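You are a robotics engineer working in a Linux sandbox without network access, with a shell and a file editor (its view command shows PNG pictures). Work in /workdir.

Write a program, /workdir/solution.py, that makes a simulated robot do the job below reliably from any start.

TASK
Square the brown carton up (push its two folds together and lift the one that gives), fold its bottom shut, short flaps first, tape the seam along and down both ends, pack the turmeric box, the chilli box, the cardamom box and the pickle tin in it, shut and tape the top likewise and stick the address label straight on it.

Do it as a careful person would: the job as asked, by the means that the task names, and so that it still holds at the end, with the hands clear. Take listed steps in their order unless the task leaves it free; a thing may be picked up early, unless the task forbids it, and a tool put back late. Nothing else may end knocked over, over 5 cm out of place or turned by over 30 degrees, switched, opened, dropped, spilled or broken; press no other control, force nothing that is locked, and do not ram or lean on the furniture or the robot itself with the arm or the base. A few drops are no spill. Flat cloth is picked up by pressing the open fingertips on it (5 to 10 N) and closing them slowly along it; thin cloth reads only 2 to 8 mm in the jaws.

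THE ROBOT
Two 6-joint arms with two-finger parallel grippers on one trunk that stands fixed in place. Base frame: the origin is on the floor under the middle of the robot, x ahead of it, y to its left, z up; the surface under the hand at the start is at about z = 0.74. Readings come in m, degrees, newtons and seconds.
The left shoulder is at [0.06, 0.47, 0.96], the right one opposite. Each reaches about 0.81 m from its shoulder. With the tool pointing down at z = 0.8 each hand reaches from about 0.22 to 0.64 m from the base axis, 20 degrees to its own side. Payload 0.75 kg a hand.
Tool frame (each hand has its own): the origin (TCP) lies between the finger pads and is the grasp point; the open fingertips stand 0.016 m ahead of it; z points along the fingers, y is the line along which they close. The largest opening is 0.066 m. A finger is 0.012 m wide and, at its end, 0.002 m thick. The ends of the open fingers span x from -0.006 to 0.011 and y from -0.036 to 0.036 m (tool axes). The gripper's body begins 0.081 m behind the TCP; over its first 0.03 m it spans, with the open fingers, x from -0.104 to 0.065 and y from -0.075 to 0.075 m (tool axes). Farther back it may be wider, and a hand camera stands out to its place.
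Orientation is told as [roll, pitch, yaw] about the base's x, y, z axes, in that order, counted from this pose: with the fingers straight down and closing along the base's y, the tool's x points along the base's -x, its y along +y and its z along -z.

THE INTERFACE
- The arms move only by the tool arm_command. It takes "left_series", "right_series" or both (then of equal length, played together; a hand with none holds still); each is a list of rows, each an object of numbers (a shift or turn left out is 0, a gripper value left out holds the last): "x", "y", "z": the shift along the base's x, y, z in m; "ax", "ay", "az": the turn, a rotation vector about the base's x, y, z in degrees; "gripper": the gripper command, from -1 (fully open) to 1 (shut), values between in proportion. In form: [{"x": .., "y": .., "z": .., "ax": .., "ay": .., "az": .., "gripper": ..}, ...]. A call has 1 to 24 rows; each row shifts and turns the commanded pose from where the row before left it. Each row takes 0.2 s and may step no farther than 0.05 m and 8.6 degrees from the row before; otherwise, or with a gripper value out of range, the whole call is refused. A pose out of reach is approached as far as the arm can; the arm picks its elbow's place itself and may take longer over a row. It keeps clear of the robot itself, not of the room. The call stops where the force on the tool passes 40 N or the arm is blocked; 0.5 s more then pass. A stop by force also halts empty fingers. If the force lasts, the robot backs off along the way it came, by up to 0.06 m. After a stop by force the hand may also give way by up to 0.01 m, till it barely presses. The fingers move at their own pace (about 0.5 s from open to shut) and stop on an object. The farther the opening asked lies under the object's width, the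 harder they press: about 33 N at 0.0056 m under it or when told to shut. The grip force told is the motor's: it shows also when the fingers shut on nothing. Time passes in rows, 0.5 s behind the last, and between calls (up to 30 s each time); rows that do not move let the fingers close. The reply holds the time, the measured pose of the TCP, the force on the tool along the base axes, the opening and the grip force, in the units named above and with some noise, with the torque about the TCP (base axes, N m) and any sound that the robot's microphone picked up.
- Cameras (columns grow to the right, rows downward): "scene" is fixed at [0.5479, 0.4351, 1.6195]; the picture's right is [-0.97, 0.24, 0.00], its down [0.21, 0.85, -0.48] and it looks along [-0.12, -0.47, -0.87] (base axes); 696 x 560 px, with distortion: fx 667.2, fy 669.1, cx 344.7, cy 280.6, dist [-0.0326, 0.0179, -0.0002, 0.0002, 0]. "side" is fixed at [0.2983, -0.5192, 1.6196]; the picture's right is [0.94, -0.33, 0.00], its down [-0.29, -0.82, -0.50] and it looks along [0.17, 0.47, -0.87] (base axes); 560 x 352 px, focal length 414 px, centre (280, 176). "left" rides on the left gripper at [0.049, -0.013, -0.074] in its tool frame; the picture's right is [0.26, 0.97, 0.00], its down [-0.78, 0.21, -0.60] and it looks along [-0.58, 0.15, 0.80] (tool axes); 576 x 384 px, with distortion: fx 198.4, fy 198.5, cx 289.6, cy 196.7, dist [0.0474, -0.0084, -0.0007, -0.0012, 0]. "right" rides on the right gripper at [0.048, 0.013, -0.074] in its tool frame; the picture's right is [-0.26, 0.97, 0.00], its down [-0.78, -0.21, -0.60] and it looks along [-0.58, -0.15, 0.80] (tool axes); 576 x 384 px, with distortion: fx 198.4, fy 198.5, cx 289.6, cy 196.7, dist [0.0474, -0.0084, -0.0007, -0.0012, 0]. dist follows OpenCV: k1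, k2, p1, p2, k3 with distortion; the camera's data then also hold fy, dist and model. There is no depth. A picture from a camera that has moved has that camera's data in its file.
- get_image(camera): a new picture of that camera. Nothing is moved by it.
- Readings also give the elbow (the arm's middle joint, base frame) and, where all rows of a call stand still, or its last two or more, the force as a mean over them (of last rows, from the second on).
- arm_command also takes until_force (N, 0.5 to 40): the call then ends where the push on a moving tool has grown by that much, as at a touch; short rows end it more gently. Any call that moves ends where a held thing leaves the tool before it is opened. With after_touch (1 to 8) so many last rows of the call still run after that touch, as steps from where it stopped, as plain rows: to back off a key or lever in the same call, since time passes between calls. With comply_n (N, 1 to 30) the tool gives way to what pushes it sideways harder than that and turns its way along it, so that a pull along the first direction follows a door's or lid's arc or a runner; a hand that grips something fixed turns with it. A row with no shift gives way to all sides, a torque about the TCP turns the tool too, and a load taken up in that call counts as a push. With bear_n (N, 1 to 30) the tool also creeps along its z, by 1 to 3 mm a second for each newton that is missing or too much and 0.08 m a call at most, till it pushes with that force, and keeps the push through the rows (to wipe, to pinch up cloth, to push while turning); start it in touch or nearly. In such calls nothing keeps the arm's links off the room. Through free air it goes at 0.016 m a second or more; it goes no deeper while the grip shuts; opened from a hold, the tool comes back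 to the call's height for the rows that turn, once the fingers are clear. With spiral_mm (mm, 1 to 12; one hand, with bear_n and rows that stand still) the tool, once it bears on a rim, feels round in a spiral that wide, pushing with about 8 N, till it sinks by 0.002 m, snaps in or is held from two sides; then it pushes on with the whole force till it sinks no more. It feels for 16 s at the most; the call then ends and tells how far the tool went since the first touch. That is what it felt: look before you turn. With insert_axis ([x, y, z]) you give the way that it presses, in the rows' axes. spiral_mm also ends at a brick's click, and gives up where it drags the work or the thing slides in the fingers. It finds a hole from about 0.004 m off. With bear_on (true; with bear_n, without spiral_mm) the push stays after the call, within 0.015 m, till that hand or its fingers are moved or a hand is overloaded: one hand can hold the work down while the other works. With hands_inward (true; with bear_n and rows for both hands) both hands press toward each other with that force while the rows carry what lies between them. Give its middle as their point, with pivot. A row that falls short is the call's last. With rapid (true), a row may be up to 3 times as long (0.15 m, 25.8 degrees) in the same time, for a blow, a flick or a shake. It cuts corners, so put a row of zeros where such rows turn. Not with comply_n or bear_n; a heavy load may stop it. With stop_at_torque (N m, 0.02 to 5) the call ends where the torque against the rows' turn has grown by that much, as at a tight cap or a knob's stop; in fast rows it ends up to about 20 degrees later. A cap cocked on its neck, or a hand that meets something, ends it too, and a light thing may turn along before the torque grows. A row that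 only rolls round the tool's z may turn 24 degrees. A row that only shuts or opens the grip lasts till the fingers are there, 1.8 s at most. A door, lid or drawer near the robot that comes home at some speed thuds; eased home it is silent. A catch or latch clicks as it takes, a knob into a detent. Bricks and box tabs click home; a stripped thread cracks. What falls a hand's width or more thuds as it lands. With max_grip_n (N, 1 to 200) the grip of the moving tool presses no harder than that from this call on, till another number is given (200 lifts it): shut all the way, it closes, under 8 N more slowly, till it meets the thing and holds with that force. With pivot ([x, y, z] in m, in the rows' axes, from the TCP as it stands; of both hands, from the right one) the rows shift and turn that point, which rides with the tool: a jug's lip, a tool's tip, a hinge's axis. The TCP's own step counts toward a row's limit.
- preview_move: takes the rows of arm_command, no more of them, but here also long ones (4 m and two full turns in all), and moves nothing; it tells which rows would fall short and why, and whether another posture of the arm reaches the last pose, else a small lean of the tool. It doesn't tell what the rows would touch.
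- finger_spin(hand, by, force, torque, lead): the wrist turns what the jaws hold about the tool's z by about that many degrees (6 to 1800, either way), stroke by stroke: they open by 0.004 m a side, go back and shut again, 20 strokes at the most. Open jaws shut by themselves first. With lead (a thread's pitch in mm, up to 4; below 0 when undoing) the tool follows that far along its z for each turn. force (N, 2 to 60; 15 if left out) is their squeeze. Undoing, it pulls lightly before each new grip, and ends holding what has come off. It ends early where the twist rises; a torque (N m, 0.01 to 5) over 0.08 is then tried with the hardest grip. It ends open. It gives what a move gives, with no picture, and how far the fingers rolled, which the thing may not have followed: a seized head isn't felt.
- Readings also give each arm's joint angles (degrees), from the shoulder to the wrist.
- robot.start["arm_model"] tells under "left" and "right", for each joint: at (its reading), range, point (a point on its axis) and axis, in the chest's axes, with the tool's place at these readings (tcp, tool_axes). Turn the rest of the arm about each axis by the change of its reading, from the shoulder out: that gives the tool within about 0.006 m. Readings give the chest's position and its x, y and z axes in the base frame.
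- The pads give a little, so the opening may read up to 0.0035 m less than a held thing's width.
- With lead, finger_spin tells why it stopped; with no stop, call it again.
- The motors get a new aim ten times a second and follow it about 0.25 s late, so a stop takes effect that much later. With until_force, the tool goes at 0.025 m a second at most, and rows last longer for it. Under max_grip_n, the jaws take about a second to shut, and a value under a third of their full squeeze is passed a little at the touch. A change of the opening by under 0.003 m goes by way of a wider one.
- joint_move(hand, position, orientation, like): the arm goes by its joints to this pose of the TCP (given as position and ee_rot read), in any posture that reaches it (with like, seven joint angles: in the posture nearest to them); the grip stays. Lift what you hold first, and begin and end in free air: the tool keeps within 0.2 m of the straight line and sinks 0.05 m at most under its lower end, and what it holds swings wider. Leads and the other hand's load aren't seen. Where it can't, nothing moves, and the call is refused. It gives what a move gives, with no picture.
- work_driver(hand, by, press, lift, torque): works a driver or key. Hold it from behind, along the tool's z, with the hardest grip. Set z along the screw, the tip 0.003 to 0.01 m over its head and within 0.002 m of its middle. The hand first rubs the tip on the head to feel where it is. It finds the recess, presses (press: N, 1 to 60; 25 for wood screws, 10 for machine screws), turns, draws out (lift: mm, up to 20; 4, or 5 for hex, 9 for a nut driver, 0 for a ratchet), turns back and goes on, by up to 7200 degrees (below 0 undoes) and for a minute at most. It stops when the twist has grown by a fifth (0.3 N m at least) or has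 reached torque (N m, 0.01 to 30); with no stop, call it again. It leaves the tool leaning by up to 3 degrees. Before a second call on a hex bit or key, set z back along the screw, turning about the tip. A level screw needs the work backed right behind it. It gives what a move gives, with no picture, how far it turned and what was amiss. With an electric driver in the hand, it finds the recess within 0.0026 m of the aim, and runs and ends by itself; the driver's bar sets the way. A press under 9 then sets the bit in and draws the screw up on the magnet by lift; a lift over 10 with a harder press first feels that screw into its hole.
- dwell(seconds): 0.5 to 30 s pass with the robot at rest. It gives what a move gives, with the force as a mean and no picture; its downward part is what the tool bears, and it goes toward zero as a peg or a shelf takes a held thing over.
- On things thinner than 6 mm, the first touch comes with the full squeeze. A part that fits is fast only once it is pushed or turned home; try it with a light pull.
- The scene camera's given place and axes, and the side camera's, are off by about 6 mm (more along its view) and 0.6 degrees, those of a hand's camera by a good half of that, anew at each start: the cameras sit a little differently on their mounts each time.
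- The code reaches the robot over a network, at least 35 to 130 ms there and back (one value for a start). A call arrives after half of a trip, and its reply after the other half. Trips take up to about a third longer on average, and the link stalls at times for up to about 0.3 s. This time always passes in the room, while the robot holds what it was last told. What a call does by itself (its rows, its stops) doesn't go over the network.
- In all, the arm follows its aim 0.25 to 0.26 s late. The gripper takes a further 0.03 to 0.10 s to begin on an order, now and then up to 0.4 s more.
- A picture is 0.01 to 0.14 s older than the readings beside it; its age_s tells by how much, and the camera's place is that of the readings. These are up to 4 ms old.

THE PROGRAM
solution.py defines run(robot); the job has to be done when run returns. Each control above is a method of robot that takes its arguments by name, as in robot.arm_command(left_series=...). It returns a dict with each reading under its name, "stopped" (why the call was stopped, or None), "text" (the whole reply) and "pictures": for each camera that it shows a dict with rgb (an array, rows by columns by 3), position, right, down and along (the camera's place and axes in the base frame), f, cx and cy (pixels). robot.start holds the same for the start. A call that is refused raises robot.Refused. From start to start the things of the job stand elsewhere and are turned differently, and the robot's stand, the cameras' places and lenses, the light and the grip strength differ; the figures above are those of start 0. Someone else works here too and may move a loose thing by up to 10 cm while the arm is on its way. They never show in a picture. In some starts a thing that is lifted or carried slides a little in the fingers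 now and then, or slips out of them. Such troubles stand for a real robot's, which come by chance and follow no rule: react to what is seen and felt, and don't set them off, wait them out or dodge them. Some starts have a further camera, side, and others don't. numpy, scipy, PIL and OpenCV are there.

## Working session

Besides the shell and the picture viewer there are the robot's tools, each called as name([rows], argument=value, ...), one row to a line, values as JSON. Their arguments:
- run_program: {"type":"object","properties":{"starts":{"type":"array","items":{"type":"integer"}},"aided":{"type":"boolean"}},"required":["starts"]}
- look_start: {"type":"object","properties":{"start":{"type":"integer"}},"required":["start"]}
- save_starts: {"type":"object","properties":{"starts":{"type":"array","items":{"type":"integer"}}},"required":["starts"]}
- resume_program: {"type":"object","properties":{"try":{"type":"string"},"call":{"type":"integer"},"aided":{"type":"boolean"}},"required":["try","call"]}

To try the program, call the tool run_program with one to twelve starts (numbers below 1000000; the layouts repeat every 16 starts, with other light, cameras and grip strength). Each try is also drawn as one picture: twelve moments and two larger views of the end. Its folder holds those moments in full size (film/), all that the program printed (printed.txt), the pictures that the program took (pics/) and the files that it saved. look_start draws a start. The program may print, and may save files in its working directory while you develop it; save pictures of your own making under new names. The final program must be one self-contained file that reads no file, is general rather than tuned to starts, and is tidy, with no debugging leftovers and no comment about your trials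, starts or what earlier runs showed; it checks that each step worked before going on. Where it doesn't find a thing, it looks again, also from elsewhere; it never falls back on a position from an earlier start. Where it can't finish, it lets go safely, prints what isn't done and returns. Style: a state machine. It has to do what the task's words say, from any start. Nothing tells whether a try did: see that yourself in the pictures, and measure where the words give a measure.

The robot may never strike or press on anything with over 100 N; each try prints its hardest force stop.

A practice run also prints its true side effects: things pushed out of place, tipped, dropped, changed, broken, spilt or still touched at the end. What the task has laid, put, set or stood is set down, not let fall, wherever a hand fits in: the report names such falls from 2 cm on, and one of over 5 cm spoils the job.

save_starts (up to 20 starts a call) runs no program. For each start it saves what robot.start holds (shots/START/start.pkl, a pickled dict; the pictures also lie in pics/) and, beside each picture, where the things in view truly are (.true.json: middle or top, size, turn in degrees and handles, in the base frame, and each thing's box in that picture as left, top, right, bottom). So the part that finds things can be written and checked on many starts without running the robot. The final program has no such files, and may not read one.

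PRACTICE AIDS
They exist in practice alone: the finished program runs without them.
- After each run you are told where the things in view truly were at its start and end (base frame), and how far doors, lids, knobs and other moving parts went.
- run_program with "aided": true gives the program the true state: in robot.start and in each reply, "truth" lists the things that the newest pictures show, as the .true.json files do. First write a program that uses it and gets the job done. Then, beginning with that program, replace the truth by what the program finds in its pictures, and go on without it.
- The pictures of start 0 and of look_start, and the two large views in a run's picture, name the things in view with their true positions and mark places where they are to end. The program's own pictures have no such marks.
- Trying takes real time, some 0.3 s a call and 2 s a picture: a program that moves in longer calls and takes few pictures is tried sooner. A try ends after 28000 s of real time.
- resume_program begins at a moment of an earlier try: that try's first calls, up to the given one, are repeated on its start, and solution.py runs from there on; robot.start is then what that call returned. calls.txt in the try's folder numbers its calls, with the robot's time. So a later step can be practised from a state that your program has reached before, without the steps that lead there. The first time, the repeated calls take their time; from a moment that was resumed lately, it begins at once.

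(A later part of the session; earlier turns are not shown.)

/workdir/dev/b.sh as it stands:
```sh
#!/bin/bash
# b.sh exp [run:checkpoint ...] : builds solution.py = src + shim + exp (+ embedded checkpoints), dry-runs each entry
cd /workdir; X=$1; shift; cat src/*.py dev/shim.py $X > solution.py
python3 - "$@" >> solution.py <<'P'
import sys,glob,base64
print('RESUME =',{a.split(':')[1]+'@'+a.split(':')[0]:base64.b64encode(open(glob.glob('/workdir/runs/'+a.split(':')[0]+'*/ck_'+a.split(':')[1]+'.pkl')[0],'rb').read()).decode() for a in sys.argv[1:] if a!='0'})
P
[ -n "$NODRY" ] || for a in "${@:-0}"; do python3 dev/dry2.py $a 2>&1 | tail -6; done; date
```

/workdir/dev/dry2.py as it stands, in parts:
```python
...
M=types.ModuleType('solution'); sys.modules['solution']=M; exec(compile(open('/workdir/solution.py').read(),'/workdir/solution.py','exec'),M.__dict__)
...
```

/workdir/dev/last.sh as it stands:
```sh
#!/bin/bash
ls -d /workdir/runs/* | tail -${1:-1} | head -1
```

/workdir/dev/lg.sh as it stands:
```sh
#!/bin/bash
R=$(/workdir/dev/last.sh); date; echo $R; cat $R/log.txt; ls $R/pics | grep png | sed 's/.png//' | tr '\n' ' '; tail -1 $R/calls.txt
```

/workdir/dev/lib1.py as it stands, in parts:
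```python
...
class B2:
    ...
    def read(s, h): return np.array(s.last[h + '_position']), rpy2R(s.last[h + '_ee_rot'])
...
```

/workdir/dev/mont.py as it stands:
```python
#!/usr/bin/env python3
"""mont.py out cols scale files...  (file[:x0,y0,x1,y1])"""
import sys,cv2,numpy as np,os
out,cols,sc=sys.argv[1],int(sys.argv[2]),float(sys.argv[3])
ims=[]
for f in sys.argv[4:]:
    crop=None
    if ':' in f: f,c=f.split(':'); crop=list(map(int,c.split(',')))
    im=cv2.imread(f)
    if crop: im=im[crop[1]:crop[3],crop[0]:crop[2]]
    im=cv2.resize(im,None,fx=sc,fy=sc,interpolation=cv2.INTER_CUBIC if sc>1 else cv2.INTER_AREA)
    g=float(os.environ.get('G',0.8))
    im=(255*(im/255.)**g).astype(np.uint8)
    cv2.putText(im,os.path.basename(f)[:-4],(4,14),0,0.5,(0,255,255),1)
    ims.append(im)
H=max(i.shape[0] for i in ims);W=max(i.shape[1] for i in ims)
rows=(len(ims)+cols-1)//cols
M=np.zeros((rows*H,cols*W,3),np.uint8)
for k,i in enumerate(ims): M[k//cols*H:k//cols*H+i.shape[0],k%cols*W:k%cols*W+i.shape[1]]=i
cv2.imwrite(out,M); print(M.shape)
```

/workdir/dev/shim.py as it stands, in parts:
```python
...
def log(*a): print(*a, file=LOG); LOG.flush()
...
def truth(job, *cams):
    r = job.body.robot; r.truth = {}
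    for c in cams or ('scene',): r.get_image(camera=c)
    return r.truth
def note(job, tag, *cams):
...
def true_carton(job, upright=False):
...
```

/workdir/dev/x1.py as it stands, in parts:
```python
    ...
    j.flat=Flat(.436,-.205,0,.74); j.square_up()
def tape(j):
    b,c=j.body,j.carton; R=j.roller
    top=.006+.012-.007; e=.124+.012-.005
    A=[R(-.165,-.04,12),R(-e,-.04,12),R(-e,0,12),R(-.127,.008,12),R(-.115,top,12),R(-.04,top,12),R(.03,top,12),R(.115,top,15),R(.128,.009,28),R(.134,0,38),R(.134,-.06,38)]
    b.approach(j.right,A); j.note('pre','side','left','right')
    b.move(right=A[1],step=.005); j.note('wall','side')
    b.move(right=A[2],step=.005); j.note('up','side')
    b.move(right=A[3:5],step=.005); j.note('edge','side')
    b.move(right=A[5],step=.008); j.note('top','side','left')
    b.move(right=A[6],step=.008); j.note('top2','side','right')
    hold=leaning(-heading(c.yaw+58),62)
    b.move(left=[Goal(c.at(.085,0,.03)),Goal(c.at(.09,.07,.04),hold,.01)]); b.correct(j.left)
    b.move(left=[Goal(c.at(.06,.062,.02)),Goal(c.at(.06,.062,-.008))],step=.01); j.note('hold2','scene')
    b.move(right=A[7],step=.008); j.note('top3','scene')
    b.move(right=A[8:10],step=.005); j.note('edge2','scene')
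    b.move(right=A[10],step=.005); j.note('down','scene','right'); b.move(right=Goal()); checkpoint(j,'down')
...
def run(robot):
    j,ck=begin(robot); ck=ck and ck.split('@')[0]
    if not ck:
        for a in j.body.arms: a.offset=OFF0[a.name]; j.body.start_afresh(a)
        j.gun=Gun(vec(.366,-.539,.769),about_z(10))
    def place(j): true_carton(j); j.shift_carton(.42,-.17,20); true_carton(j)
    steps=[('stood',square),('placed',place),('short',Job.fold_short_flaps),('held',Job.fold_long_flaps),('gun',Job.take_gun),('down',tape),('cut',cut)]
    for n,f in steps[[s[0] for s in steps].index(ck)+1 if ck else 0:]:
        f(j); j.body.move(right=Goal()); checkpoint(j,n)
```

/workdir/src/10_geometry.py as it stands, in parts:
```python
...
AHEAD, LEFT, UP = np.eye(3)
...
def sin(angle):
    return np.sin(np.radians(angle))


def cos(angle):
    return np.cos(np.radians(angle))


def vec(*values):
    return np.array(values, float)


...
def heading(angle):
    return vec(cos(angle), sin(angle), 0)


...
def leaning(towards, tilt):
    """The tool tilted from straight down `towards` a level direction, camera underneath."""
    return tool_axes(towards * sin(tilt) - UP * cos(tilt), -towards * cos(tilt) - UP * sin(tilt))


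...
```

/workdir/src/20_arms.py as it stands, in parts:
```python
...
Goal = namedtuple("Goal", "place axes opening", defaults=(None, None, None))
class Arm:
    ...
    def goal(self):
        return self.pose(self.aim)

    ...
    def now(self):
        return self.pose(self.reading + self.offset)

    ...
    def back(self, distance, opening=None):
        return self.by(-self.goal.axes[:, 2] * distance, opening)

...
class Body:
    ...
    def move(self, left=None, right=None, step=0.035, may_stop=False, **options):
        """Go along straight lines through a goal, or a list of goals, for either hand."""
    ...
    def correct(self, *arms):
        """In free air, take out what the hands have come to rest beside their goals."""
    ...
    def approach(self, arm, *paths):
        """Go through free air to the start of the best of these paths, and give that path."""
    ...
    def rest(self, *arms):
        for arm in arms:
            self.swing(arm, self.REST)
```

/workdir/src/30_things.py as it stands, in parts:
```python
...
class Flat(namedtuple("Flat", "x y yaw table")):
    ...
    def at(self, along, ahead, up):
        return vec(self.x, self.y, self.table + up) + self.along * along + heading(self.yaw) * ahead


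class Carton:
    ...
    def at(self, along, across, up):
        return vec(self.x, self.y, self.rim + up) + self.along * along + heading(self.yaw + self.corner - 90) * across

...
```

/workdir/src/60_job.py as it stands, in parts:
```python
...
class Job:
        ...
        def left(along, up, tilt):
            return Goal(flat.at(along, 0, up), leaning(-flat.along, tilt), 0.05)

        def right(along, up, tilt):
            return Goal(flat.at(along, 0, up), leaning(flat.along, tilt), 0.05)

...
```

View /workdir/v/a.png

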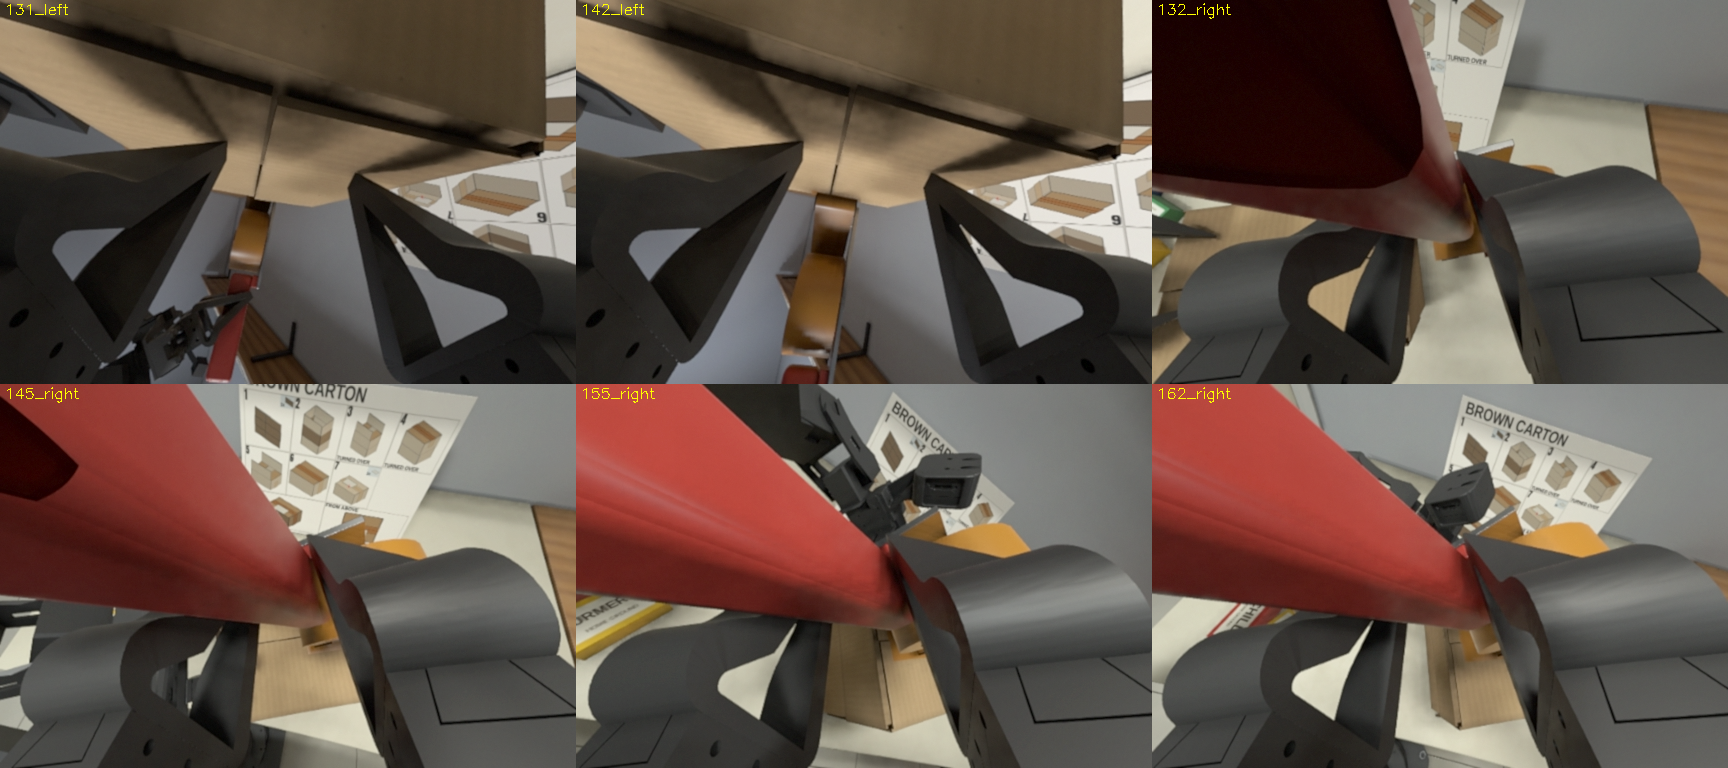

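```bash
cd /workdir && ls runs/*/pics/*right.png | awk -F/ '{print $2}' | uniq -c | tr '\n' ' '; python3 dev/mont.py v/a.png 2 1.4 runs/002_start0/pics/005_right.png runs/002_start0/pics/009_right.png runs/002_start0/pics/011_right.png runs/002_start0/pics/015_right.png
```

```text
      5 002_start0       5 003_start0      17 004_start0      17 004_start11      17 004_start3       4 005_start0       1 006_start0       1 007_start0       4 008_start0       3 009_start0       7 010_start0       1 011_start0       1 012_start0       1 019_start0       2 021_start0       1 024_start0       2 025_start0       1 026_start0       1 027_start0       2 028_start0       6 034_start0 (1076, 1612, 3)
```

View /workdir/v/a.png

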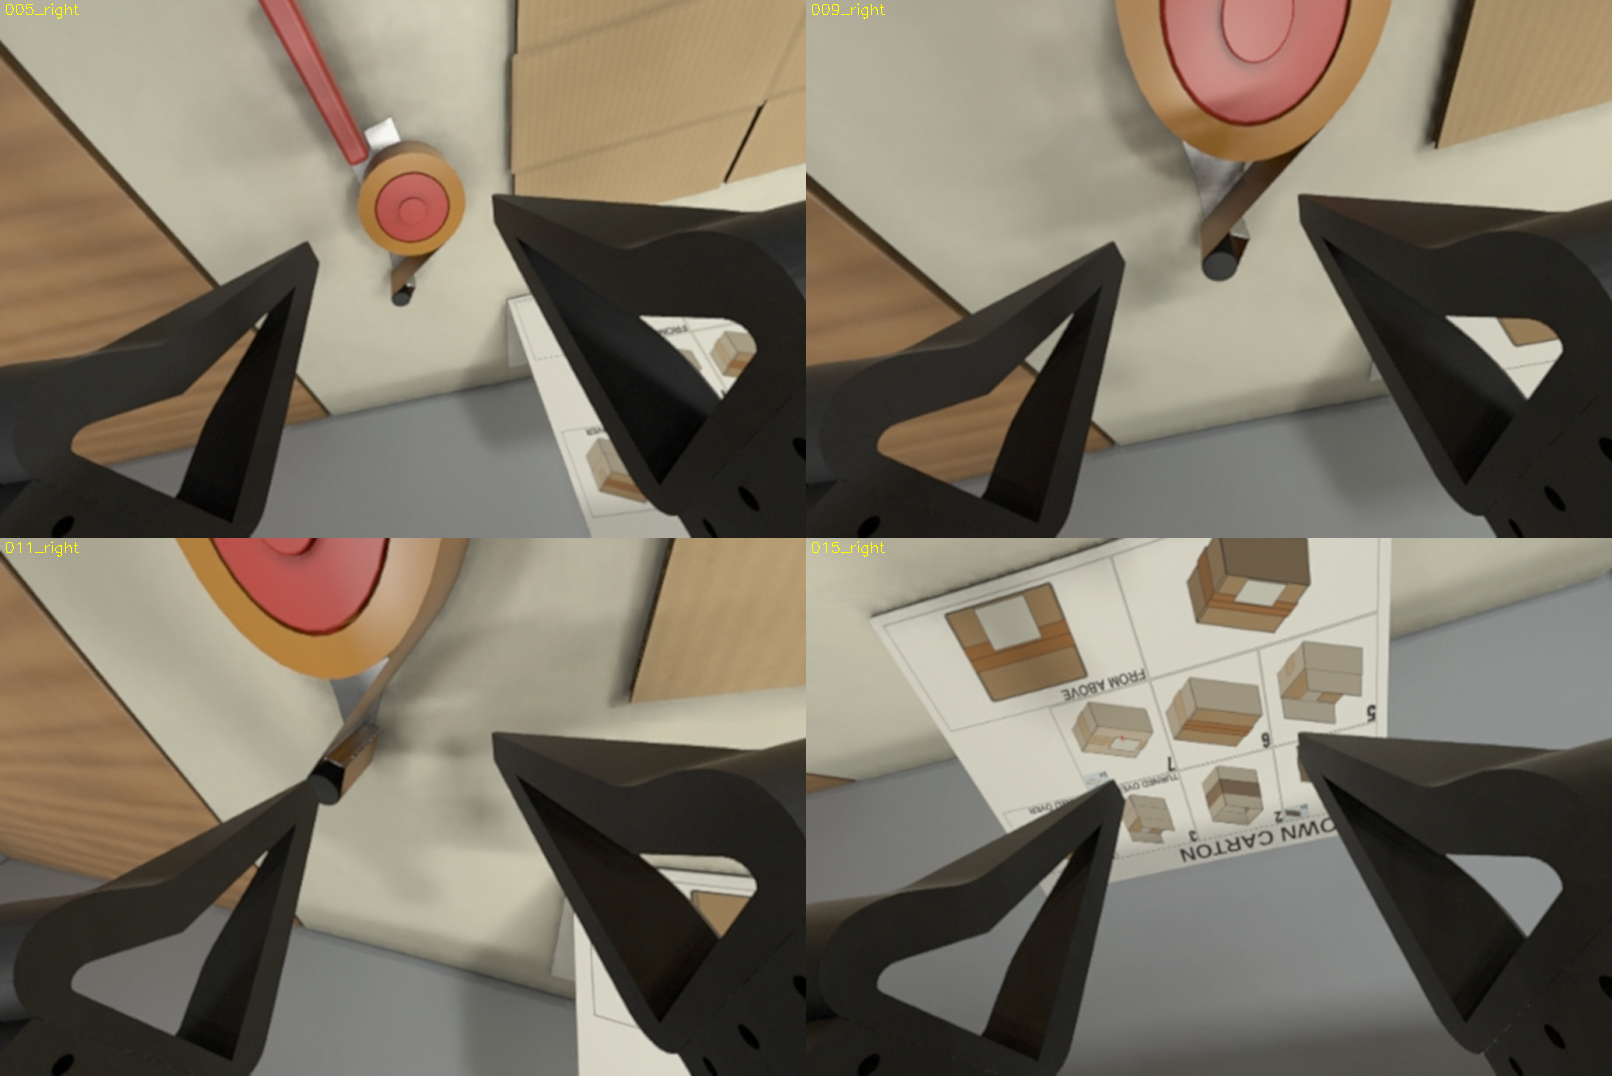

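```bash
cd /workdir && python3 - <<'P'
s=open('dev/x1.py').read()
a=s.index("def tape(j)"); b=s.index("def run")
s=s[:a]+'''def where(j,tag,*cams):
    th=j.note(tag,*cams); c=j.carton; d=j.right.now.place-c.at(0,0,0); log('      roller stz',np.array([d@c.along,d@c.across,d[2]]).round(3),th.get('red tape gun',{}).get('handles'))
def tape(j):
    true_carton(j); j.carton.flaps[:]=90
    b,c=j.body,j.carton; R=j.roller
    top=.006+.012-.007; e=.124+.012-.016
    A=[R(-.165,-.045,12),R(-e,-.045,12),R(-e,0,12),R(-.118,.012,12),R(-.105,top,12),R(-.04,top,12),R(.03,top,12),R(.125,top,15)]
    b.approach(j.right,A)
    b.move(right=A[1],step=.005); where(j,'wall','side')
    b.move(right=A[2],step=.005); where(j,'up')
    b.move(right=A[3:5],step=.005); where(j,'edge')
    b.move(right=A[5:7],step=.008); where(j,'top2','side')
    hold=leaning(-heading(c.yaw+58),62)
    b.move(left=[Goal(c.at(.085,0,.03)),Goal(c.at(.09,.07,.04),hold,.01)]); b.correct(j.left)
    b.move(left=[Goal(c.at(.06,.062,.02)),Goal(c.at(.06,.062,-.008))],step=.01)
    b.move(right=A[7],step=.008); where(j,'top3')
def cut(j):
    b,c=j.body,j.carton; R=j.roller
    b.move(right=[R(.15,.005,22),R(.16,-.02,30)],step=.005); where(j,'over','scene')
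    b.move(right=[R(.145,-.04,34),R(.128,-.045,36)],step=.005); where(j,'wall','scene')
    b.move(right=R(.128,-.07,36),step=.005); where(j,'down','scene','left')
    for l in (28,20,12):
        b.move(right=R(.128+(36-l)*.0003,-.07,l),step=.005); where(j,l,'scene')
    b.move(right=R(.17,-.065,12),step=.005); where(j,'out','scene')
    b.move(right=R(.18,.05,20),step=.01); where(j,'away','scene','side')
'''+s[b:]
s=s.replace("('down',tape)","('top',tape)")
open('dev/x1.py','w').write(s)
P
dev/b.sh dev/x1.py 034:gun
```

```text
resume 034:gun call 100
dry ok, t 235.1
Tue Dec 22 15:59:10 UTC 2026
```

resume_program(try="034_start0", call=100, aided=true)

```text
start 0: the program ran to its end; ended at 232 s after 36 calls; force stops 0; side effects: pa carton back bottom is still touched; pa gun is still touched; picture: runs/035_start0/film.png
truly, at the start (base frame, m): brown carton middle [0.446, -0.085, 0.742], turned -90.0 degrees; turmeric box middle [0.313, 0.108, 0.757], turned -90.0 degrees; brown carton inside top [0.401, -0.085, 0.828], turned -90.0 degrees; chilli box middle [0.371, 0.229, 0.757], turned -142.0 degrees; cardamom box middle [0.453, 0.101, 0.755], turned 70.0 degrees; pickle tin middle [0.473, 0.26, 0.761], turned 174.0 degrees; address label middle [0.566, 0.165, 0.815], turned -90.0 degrees; brown carton left bottom flap middle [0.356, -0.05, 0.749], turned to 0.0 degrees (shut 90.0, open 0.0); brown carton front bottom flap middle [0.352, -0.085, 0.742], turned to 0.0 degrees (shut 90.0, open 0.0); brown carton left wall middle [0.446, -0.05, 0.749], turned to 2.0 degrees (shut 90.0, open 0.0); brown carton back bottom flap middle [0.352, -0.255, 0.752], turned to 0.0 degrees (shut 90.0, open 0.0); brown carton back wall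 middle [0.446, -0.255, 0.752], turned to 178.0 degrees (shut 90.0, open 0.0); brown carton left top flap middle [0.536, -0.05, 0.749], turned to 0.0 degrees (shut 90.0, open 0.0); brown carton front top flap middle [0.54, -0.085, 0.742], turned to 0.0 degrees (shut 90.0, open 0.0); brown carton back top flap middle [0.54, -0.255, 0.752], turned to 0.0 degrees (shut 90.0, open 0.0); label feeder middle [0.592, 0.165, 0.777], turned -90.0 degrees
truly, at the end (base frame, m): brown carton middle [0.326, -0.194, 0.876], turned -70.0 degrees; turmeric box middle [0.349, 0.232, 0.757], turned -24.0 degrees; brown carton inside top [0.407, -0.164, 0.921], turned -70.0 degrees; chilli box middle [0.366, 0.293, 0.757], turned 175.0 degrees; cardamom box middle [0.445, 0.253, 0.755], turned 73.0 degrees; pickle tin middle [0.48, 0.31, 0.761], turned 160.0 degrees; address label middle [0.566, 0.165, 0.815], turned -90.0 degrees; brown carton left bottom flap middle [0.38, -0.089, 0.92], turned to 94.2 degrees (shut 90.0, open 0.0); brown carton back bottom flap middle [0.448, -0.148, 0.927], turned to 90.5 degrees (shut 90.0, open 0.0); red tape gun middle [0.336, 0.001, 1.109], turned -88.0 degrees; brown carton back wall middle [0.488, -0.133, 0.876], turned to 89.4 degrees (shut 90.0, open 0.0); brown carton left wall middle [0.365, -0.049, 0.876], turned to 90.6 degrees (shut 90.0, open 0.0); brown carton front bottom flap middle [0.366, -0.179, 0.927], turned to 90.4 degrees (shut 90.0, open 0.0); brown carton right bottom flap middle [0.434, -0.238, 0.915], turned to 101.3 degrees (shut 90.0, open 0.0); brown carton back top flap middle [0.489, -0.132, 0.783], turned to -1.2 degrees (shut 90.0, open 0.0); brown carton left top flap middle [0.365, -0.049, 0.786], turned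 to -0.2 degrees (shut 90.0, open 0.0)
truly, parts that move: brown carton left bottom flap turns from 90 (shut) to 0 (open) degrees: 0 at the start, 0 to 128.2 on the way, 94.2 at the end; brown carton front bottom flap turns from 90 (shut) to 0 (open) degrees: 0 at the start, -0.6 to 90.4 on the way, 90.4 at the end; brown carton left wall turns from 90 (shut) to 0 (open) degrees: 2 at the start, 2 to 135 on the way, 90.6 at the end; brown carton back bottom flap turns from 90 (shut) to 0 (open) degrees: 0 at the start, 0 to 90.6 on the way, 90.5 at the end; brown carton back wall turns from 90 (shut) to 0 (open) degrees: 178 at the start, 45 to 178 on the way, 89.4 at the end; brown carton left top flap turns from 90 (shut) to 0 (open) degrees: 0 at the start, -0.3 to 0 on the way, -0.2 at the end; brown carton front top flap turns from 90 (shut) to 0 (open) degrees: 0 at the start, 0 to 2.9 on the way, 2.9 at the end; brown carton back top flap turns from 90 (shut) to 0 (open) degrees: 0 at the start, -2 to 8.9 on the way, -1.2 at the end
```

```bash
cd /workdir && dev/lg.sh | sed 's/| pe gun \[0.455.*//' | grep -v "^   l "
```

```text
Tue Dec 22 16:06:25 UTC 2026
/workdir/runs/035_start0
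* see call 101 t 183.9  bbf=87 fbf=89 lbf=89 lw=90 rbf=101 | carton [0.327, -0.198, 0.876] y-70.0 t90 | pe gun [0.457, -0.509, 0.904] y10.0 t24
   r [ 0.594 -0.535  0.849] e [-2 -1 -6] [0 1 0] F [ 0  0 -9] q [-11   0 118   3  52 -22] w 0.0218
  carton [ 0.4085 -0.1675  0.876 ] 20.0 90.51751410265291
* wall call 108 t 196.9  bbf=88 fbf=90 lbf=90 lw=90 rbf=101 | carton [0.327, -0.198, 0.876] y-70.0 t90 | pe gun [0.457, -0.311, 1.021] y-63.0 t92
   r [ 0.45  -0.295  0.872] e [  1 -14  -6] [-2  0  0] F [-4 -8 -6] q [  35  -11  117  -48   31 -137] w 0.0218
      roller stz [-0.134 -0.004 -0.051] [[0.441, -0.276, 1.107]]
* up call 109 t 199.3 
   r [ 0.453 -0.294  0.918] e [  3 -13  -5] [-2  0  0] F [  2  -1 -10] q [  35  -13  110  -40   37 -146] w 0.0218
      roller stz [-0.134 -0.001 -0.005] None
  sound 10 rip
* edge call 110 t 201.1 
   r [ 0.455 -0.283  0.935] e [ 11 -17   1] [-2 -1  0] F [-3 -8 -3] q [  37  -12  107  -41   40 -146] w 0.0218
      roller stz [-0.125  0.005  0.012] None
  sound 11 rip, rip
* top2 call 112 t 205.3  bbf=90 fbf=90 lbf=90 lw=90 rbf=101 | carton [0.327, -0.198, 0.876] y-70.0 t90 | pe gun [0.409, -0.169, 1.09] y-66.0 t90
   r [ 0.406 -0.144  0.937] e [ 8 -5  3] [-2 -1  1] F [-2 -7 -1] q [  60    0   93  -54   56 -125] w 0.0239
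      roller stz [0.022 0.006 0.014] [[0.388, -0.122, 1.17]]
  sound 16 rip, rip
* top3 call 116 t 213.9 
   r [ 0.376 -0.054  0.938] e [11 -4  4] [-1 -2  0] F [-2 -8 -1] q [  71   15   73  -57   69 -122] w 0.0236
      roller stz [0.117 0.009 0.015] None
== checkpoint top call 117 t 214.7
  sound 18 rip
* over call 119 t 217.6  bbf=90 fbf=90 lbf=90 lw=90 rbf=101 | carton [0.326, -0.194, 0.876] y-70.0 t90 | pe gun [0.348, -0.002, 1.078] y-66.0 t90
   r [ 0.37  -0.019  0.923] e [16 -2 20] [-1 -4  2] F [ -2 -11   6] q [  80   36   48  -65   83 -133] w 0.0247
      roller stz [ 0.153  0.014 -0.   ] [[0.316, 0.068, 1.134]]
  sound 20 rip
* wall call 121 t 220.4  bbf=90 fbf=90 lbf=90 lw=90 rbf=101 | carton [0.326, -0.194, 0.876] y-70.0 t90 | pe gun [0.349, -0.015, 1.064] y-68.0 t84
   r [ 0.379 -0.047  0.906] e [14  0 28] [-2 -4  4] F [ 1 13 13] q [  80   34   57  -69   81 -131] w 0.0263
      roller stz [ 0.123  0.013 -0.017] [[0.315, 0.064, 1.103]]
  sound 22 rip
* down call 124 t 222.1  bbf=90 fbf=90 lbf=90 lw=90 rbf=101 | carton [0.326, -0.194, 0.876] y-70.0 t90 | pe gun [0.352, -0.019, 1.049] y-70.0 t81
   r [ 0.386 -0.053  0.888] e [21 -6 35] [-4 -5  4] F [ 1  7 19] q [  80   35   62  -72   80 -129] w 0.031
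      roller stz [ 0.115  0.018 -0.035] [[0.317, 0.066, 1.075]]
* 28 call 126 t 223.2  bbf=90 fbf=90 lbf=90 lw=90 rbf=101 | carton [0.326, -0.194, 0.876] y-70.0 t90 | pe gun [0.36, -0.04, 1.063] y-69.0 t81
   r [ 0.386 -0.049  0.896] e [22 -4 43] [-3 -6  4] F [ 0 11 17] q [  78   27   70  -69   74 -122] w 0.0315
      roller stz [ 0.119  0.019 -0.027] [[0.326, 0.04, 1.101]]
* 20 call 128 t 224.2  bbf=90 fbf=90 lbf=90 lw=90 rbf=101 | carton [0.33, -0.193, 0.876] y-70.0 t90 | pe gun [0.368, -0.059, 1.073] y-67.0 t83
   r [ 0.39  -0.044  0.905] e [27 -2 52] [-2 -8  4] F [ 0  8 23] q [  75   19   78  -69   67 -116] w 0.032
      roller stz [ 0.122  0.025 -0.018] [[0.334, 0.015, 1.123]]
  sound 29 rip
* 12 call 130 t 225.3  bbf=90 btf=7 fbf=90 lbf=93 lw=90 rbf=101 | carton [0.338, -0.19, 0.876] y-70.0 t90 | pe gun [0.379, -0.077, 1.08] y-64.0 t86
   r [ 0.396 -0.039  0.915] e [34  2 62] [-1 -9  5] F [ 0  9 29] q [  72   12   85  -68   59 -110] w 0.0321
      roller stz [ 0.125  0.032 -0.008] [[0.346, -0.011, 1.14]]
* out call 132 t 227.5  bbf=90 btf=8 fbf=90 lbf=95 lw=90 rbf=101 | carton [0.34, -0.189, 0.876] y-70.0 t90 | pe gun [0.383, -0.061, 1.075] y-69.0 t84
   r [ 0.401 -0.028  0.907] e [ 51 -20  49] [-4 -9  2] F [ 0 -9 20] q [  73   18   77  -67   64 -113] w 0.0342
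      roller stz [ 0.134  0.041 -0.016] [[0.353, 0.011, 1.129]]
  sound 33 rip, snap
* away call 135 t 230.6  bbf=90 fbf=90 lbf=94 lw=90 rbf=101 | carton [0.326, -0.194, 0.876] y-70.0 t90 | pe gun [0.336, 0.001, 1.109] y-88.0 t84
   r [0.351 0.003 0.964] e [ 4  1 -9] [-2 -1  1] F [ -3 -18 -12] q [  77   35   36  -56   86 -137] w 0.0219
      roller stz [0.18  0.004 0.041] [[0.329, 0.049, 1.191]]
== checkpoint cut call 136 t 231.5
128_side 129_scene 136_side 141_side 149_scene 151_scene 153_scene 154_left 156_scene 158_scene 160_scene 162_scene 164_scene 165_side 136 231.5 s arm_command
```

```bash
cd /workdir && P=runs/035_start0/pics; python3 dev/mont.py v/a.png 4 1.7 $(for n in 149 151 153 156 160 162 164; do echo $P/${n}_scene.png:250,50,500,330; done) $P/165_side.png:140,70,390,350
```

```text
(952, 1700, 3)
```

View /workdir/v/a.png

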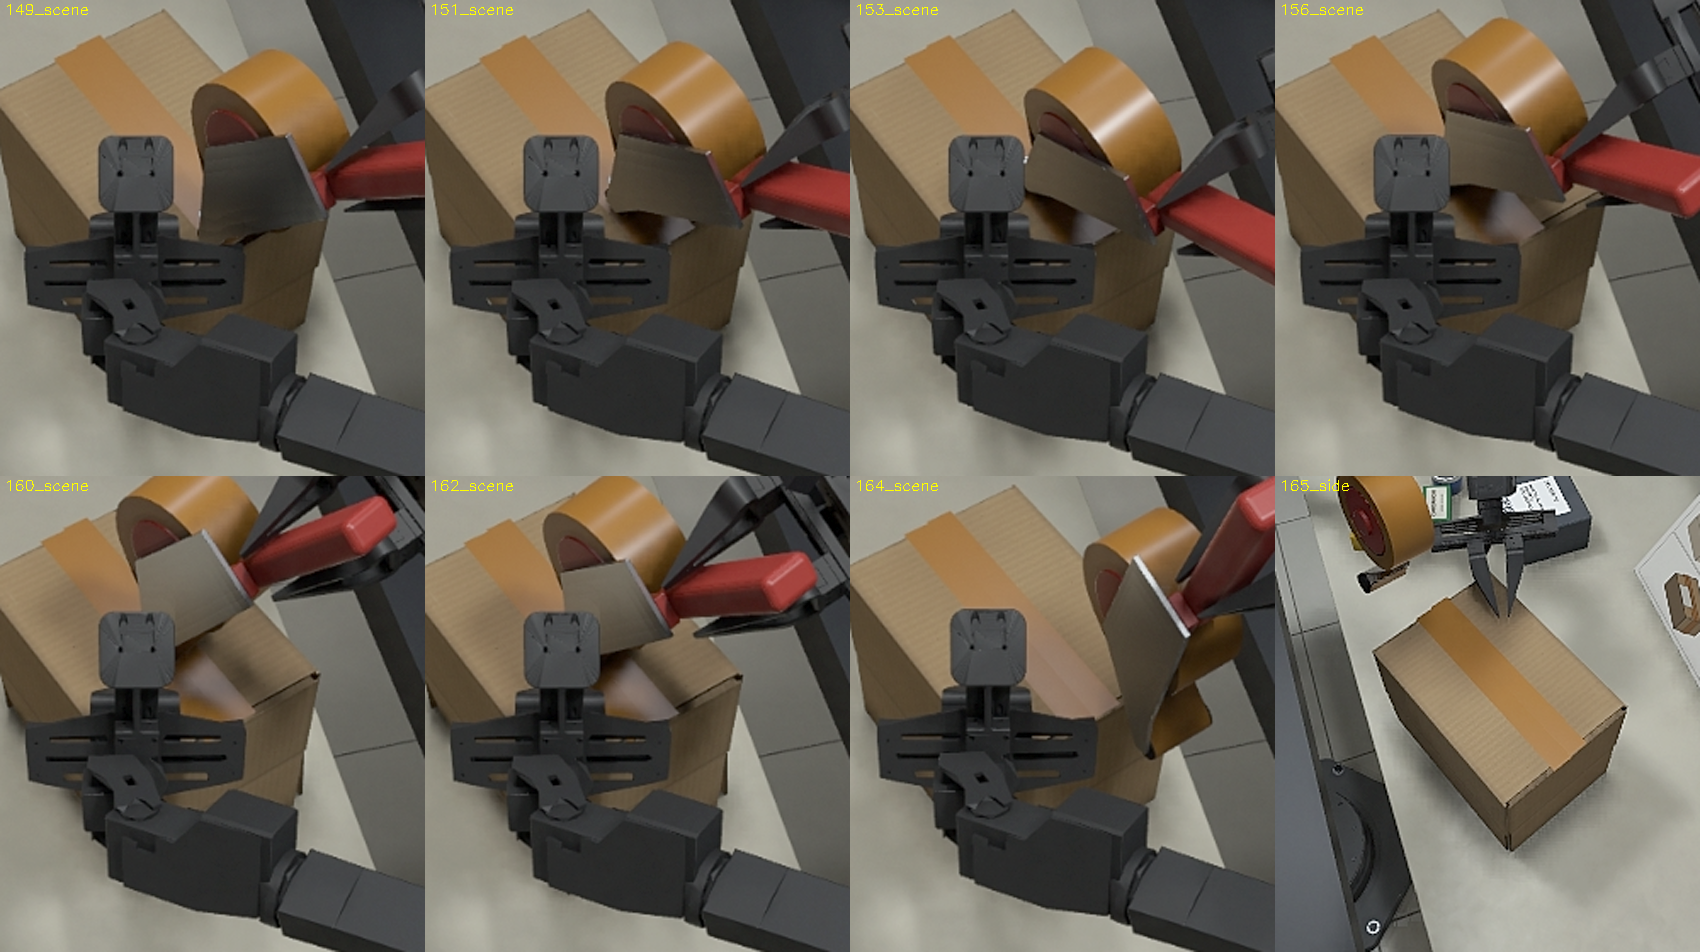

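```bash
cd /workdir && python3 - <<'P'
s=open('dev/x1.py').read()
a=s.index("def where"); b=s.index("def tape")
s=s[:a]+'''def where(j,tag,*cams):
    th=truth(j,*cams) if cams else {}; c=j.carton; M=np.array([c.along,c.across,UP]); r=j.right; g=th.get('red tape gun'); x=''
    if g and g.get('handles'):
        h=M@(vec(*g['handles'][0])-c.at(0,0,0)); d=M@(vec(*g['centre'])-c.at(0,0,0))-h; l=np.degrees(np.arctan2(-d[0],-d[2]))-10.3
        x='true lean %.0f s %.3f t %.3f z %.3f'%(l,h[0]-.236*sin(l)+.0325*cos(l),h[1]+d[1]*2.5,h[2]-.236*cos(l)-.0325*sin(l))
    log('*',tag,j.body.robot.n+CALL0,'cmd',(M@(r.goal.place-c.at(0,0,0))).round(3),'kin',(M@(r.now.place-c.at(0,0,0))).round(3),x,'w',r.width,'F',np.int32(M@r.force),'q',np.int32(r.reading))
'''+s[b:]
a=s.index("def cut"); b=s.index("def run")
s=s[:a]+'''def cut(j):
    b,c=j.body,j.carton; R=j.roller
    for g in ((.15,.011,15),(.175,.008,18),(.172,-.015,26),(.15,-.04,34),(.13,-.05,36),(.128,-.07,36),(.13,-.07,28),(.132,-.07,20),(.135,-.07,12),(.17,-.065,12)):
        b.move(right=R(*g),step=.005); where(j,g,'scene')
    b.move(right=R(.18,.05,20),step=.01); where(j,'away','scene','side')
    b.move(left=j.left.back(.1)); b.rest(j.left); b.move(right=R(.1,.07,15)); j.note('free','scene')
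'''+s[b:]
open('dev/x1.py','w').write(s)
a=s.index("def tape"); b=s.index("def run")
s=s[:a]+'''def tape(j):
    true_carton(j); j.carton.flaps[:]=90
    b,c=j.body,j.carton; R=j.roller
    for l in (-12,-25,-40,-55):
        b.approach(j.right,[R(-.165,-.05,l),R(-.12,-.05,l),R(-.12,-.02,l)])
        b.move(right=R(-.12,-.05,l),step=.005); where(j,l,'side')
        b.move(right=R(-.12,-.015,l),step=.005); snd=b.robot.last.get('sound') or b.robot.last.get('sounds'); where(j,'up','side')
        if 'rip' in b.robot.last['text']: break
    b.move(right=[R(-.12,0,l),R(-.118,.012,l),R(-.1,.011,l)],step=.005); where(j,'edge','side')
def cut(j): pass
'''+s[b:]
open('dev/x3.py','w').write(s)
P
dev/b.sh dev/x3.py 034:gun; cat /tmp/dry/log.txt | cut -c1-200
```

```text
resume 034:gun call 100
dry ok, t 202.5
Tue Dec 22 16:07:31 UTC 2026
* see call 101 t 183.9  | carton [0.446, -0.085, 0.742] y-90.0 t0
   l [ 0.402 -0.093  0.934] e [ 9  3 23] [-3 -2  1] F [ 1  0 11] q [ 54  36  69  19  34 -22] w 0.0653
   r [ 0.594 -0.535  0.849] e [-2 -1 -6] [0 1 0] F [  0   0 -10] q [-11   0 118   3  52 -22] w 0.0217
* -12 108 cmd [-0.12 -0.   -0.05] kin [-0.118 -0.002 -0.044]  w 0.0217 F [  0   0 -10] q [  9 -11 119  41  25 143]
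* up 110 cmd [-0.12   0.    -0.015] kin [-0.118  0.002 -0.002]  w 0.0217 F [  0   0 -10] q [  9 -13 113  32  31 154]
* edge 112 cmd [-0.1   -0.     0.011] kin [-0.098 -0.003  0.017]  w 0.0217 F [  0   0 -10] q [ 13 -14 110  22  33 166]
== checkpoint top call 113 t 201.5
== checkpoint cut call 114 t 202.5
```

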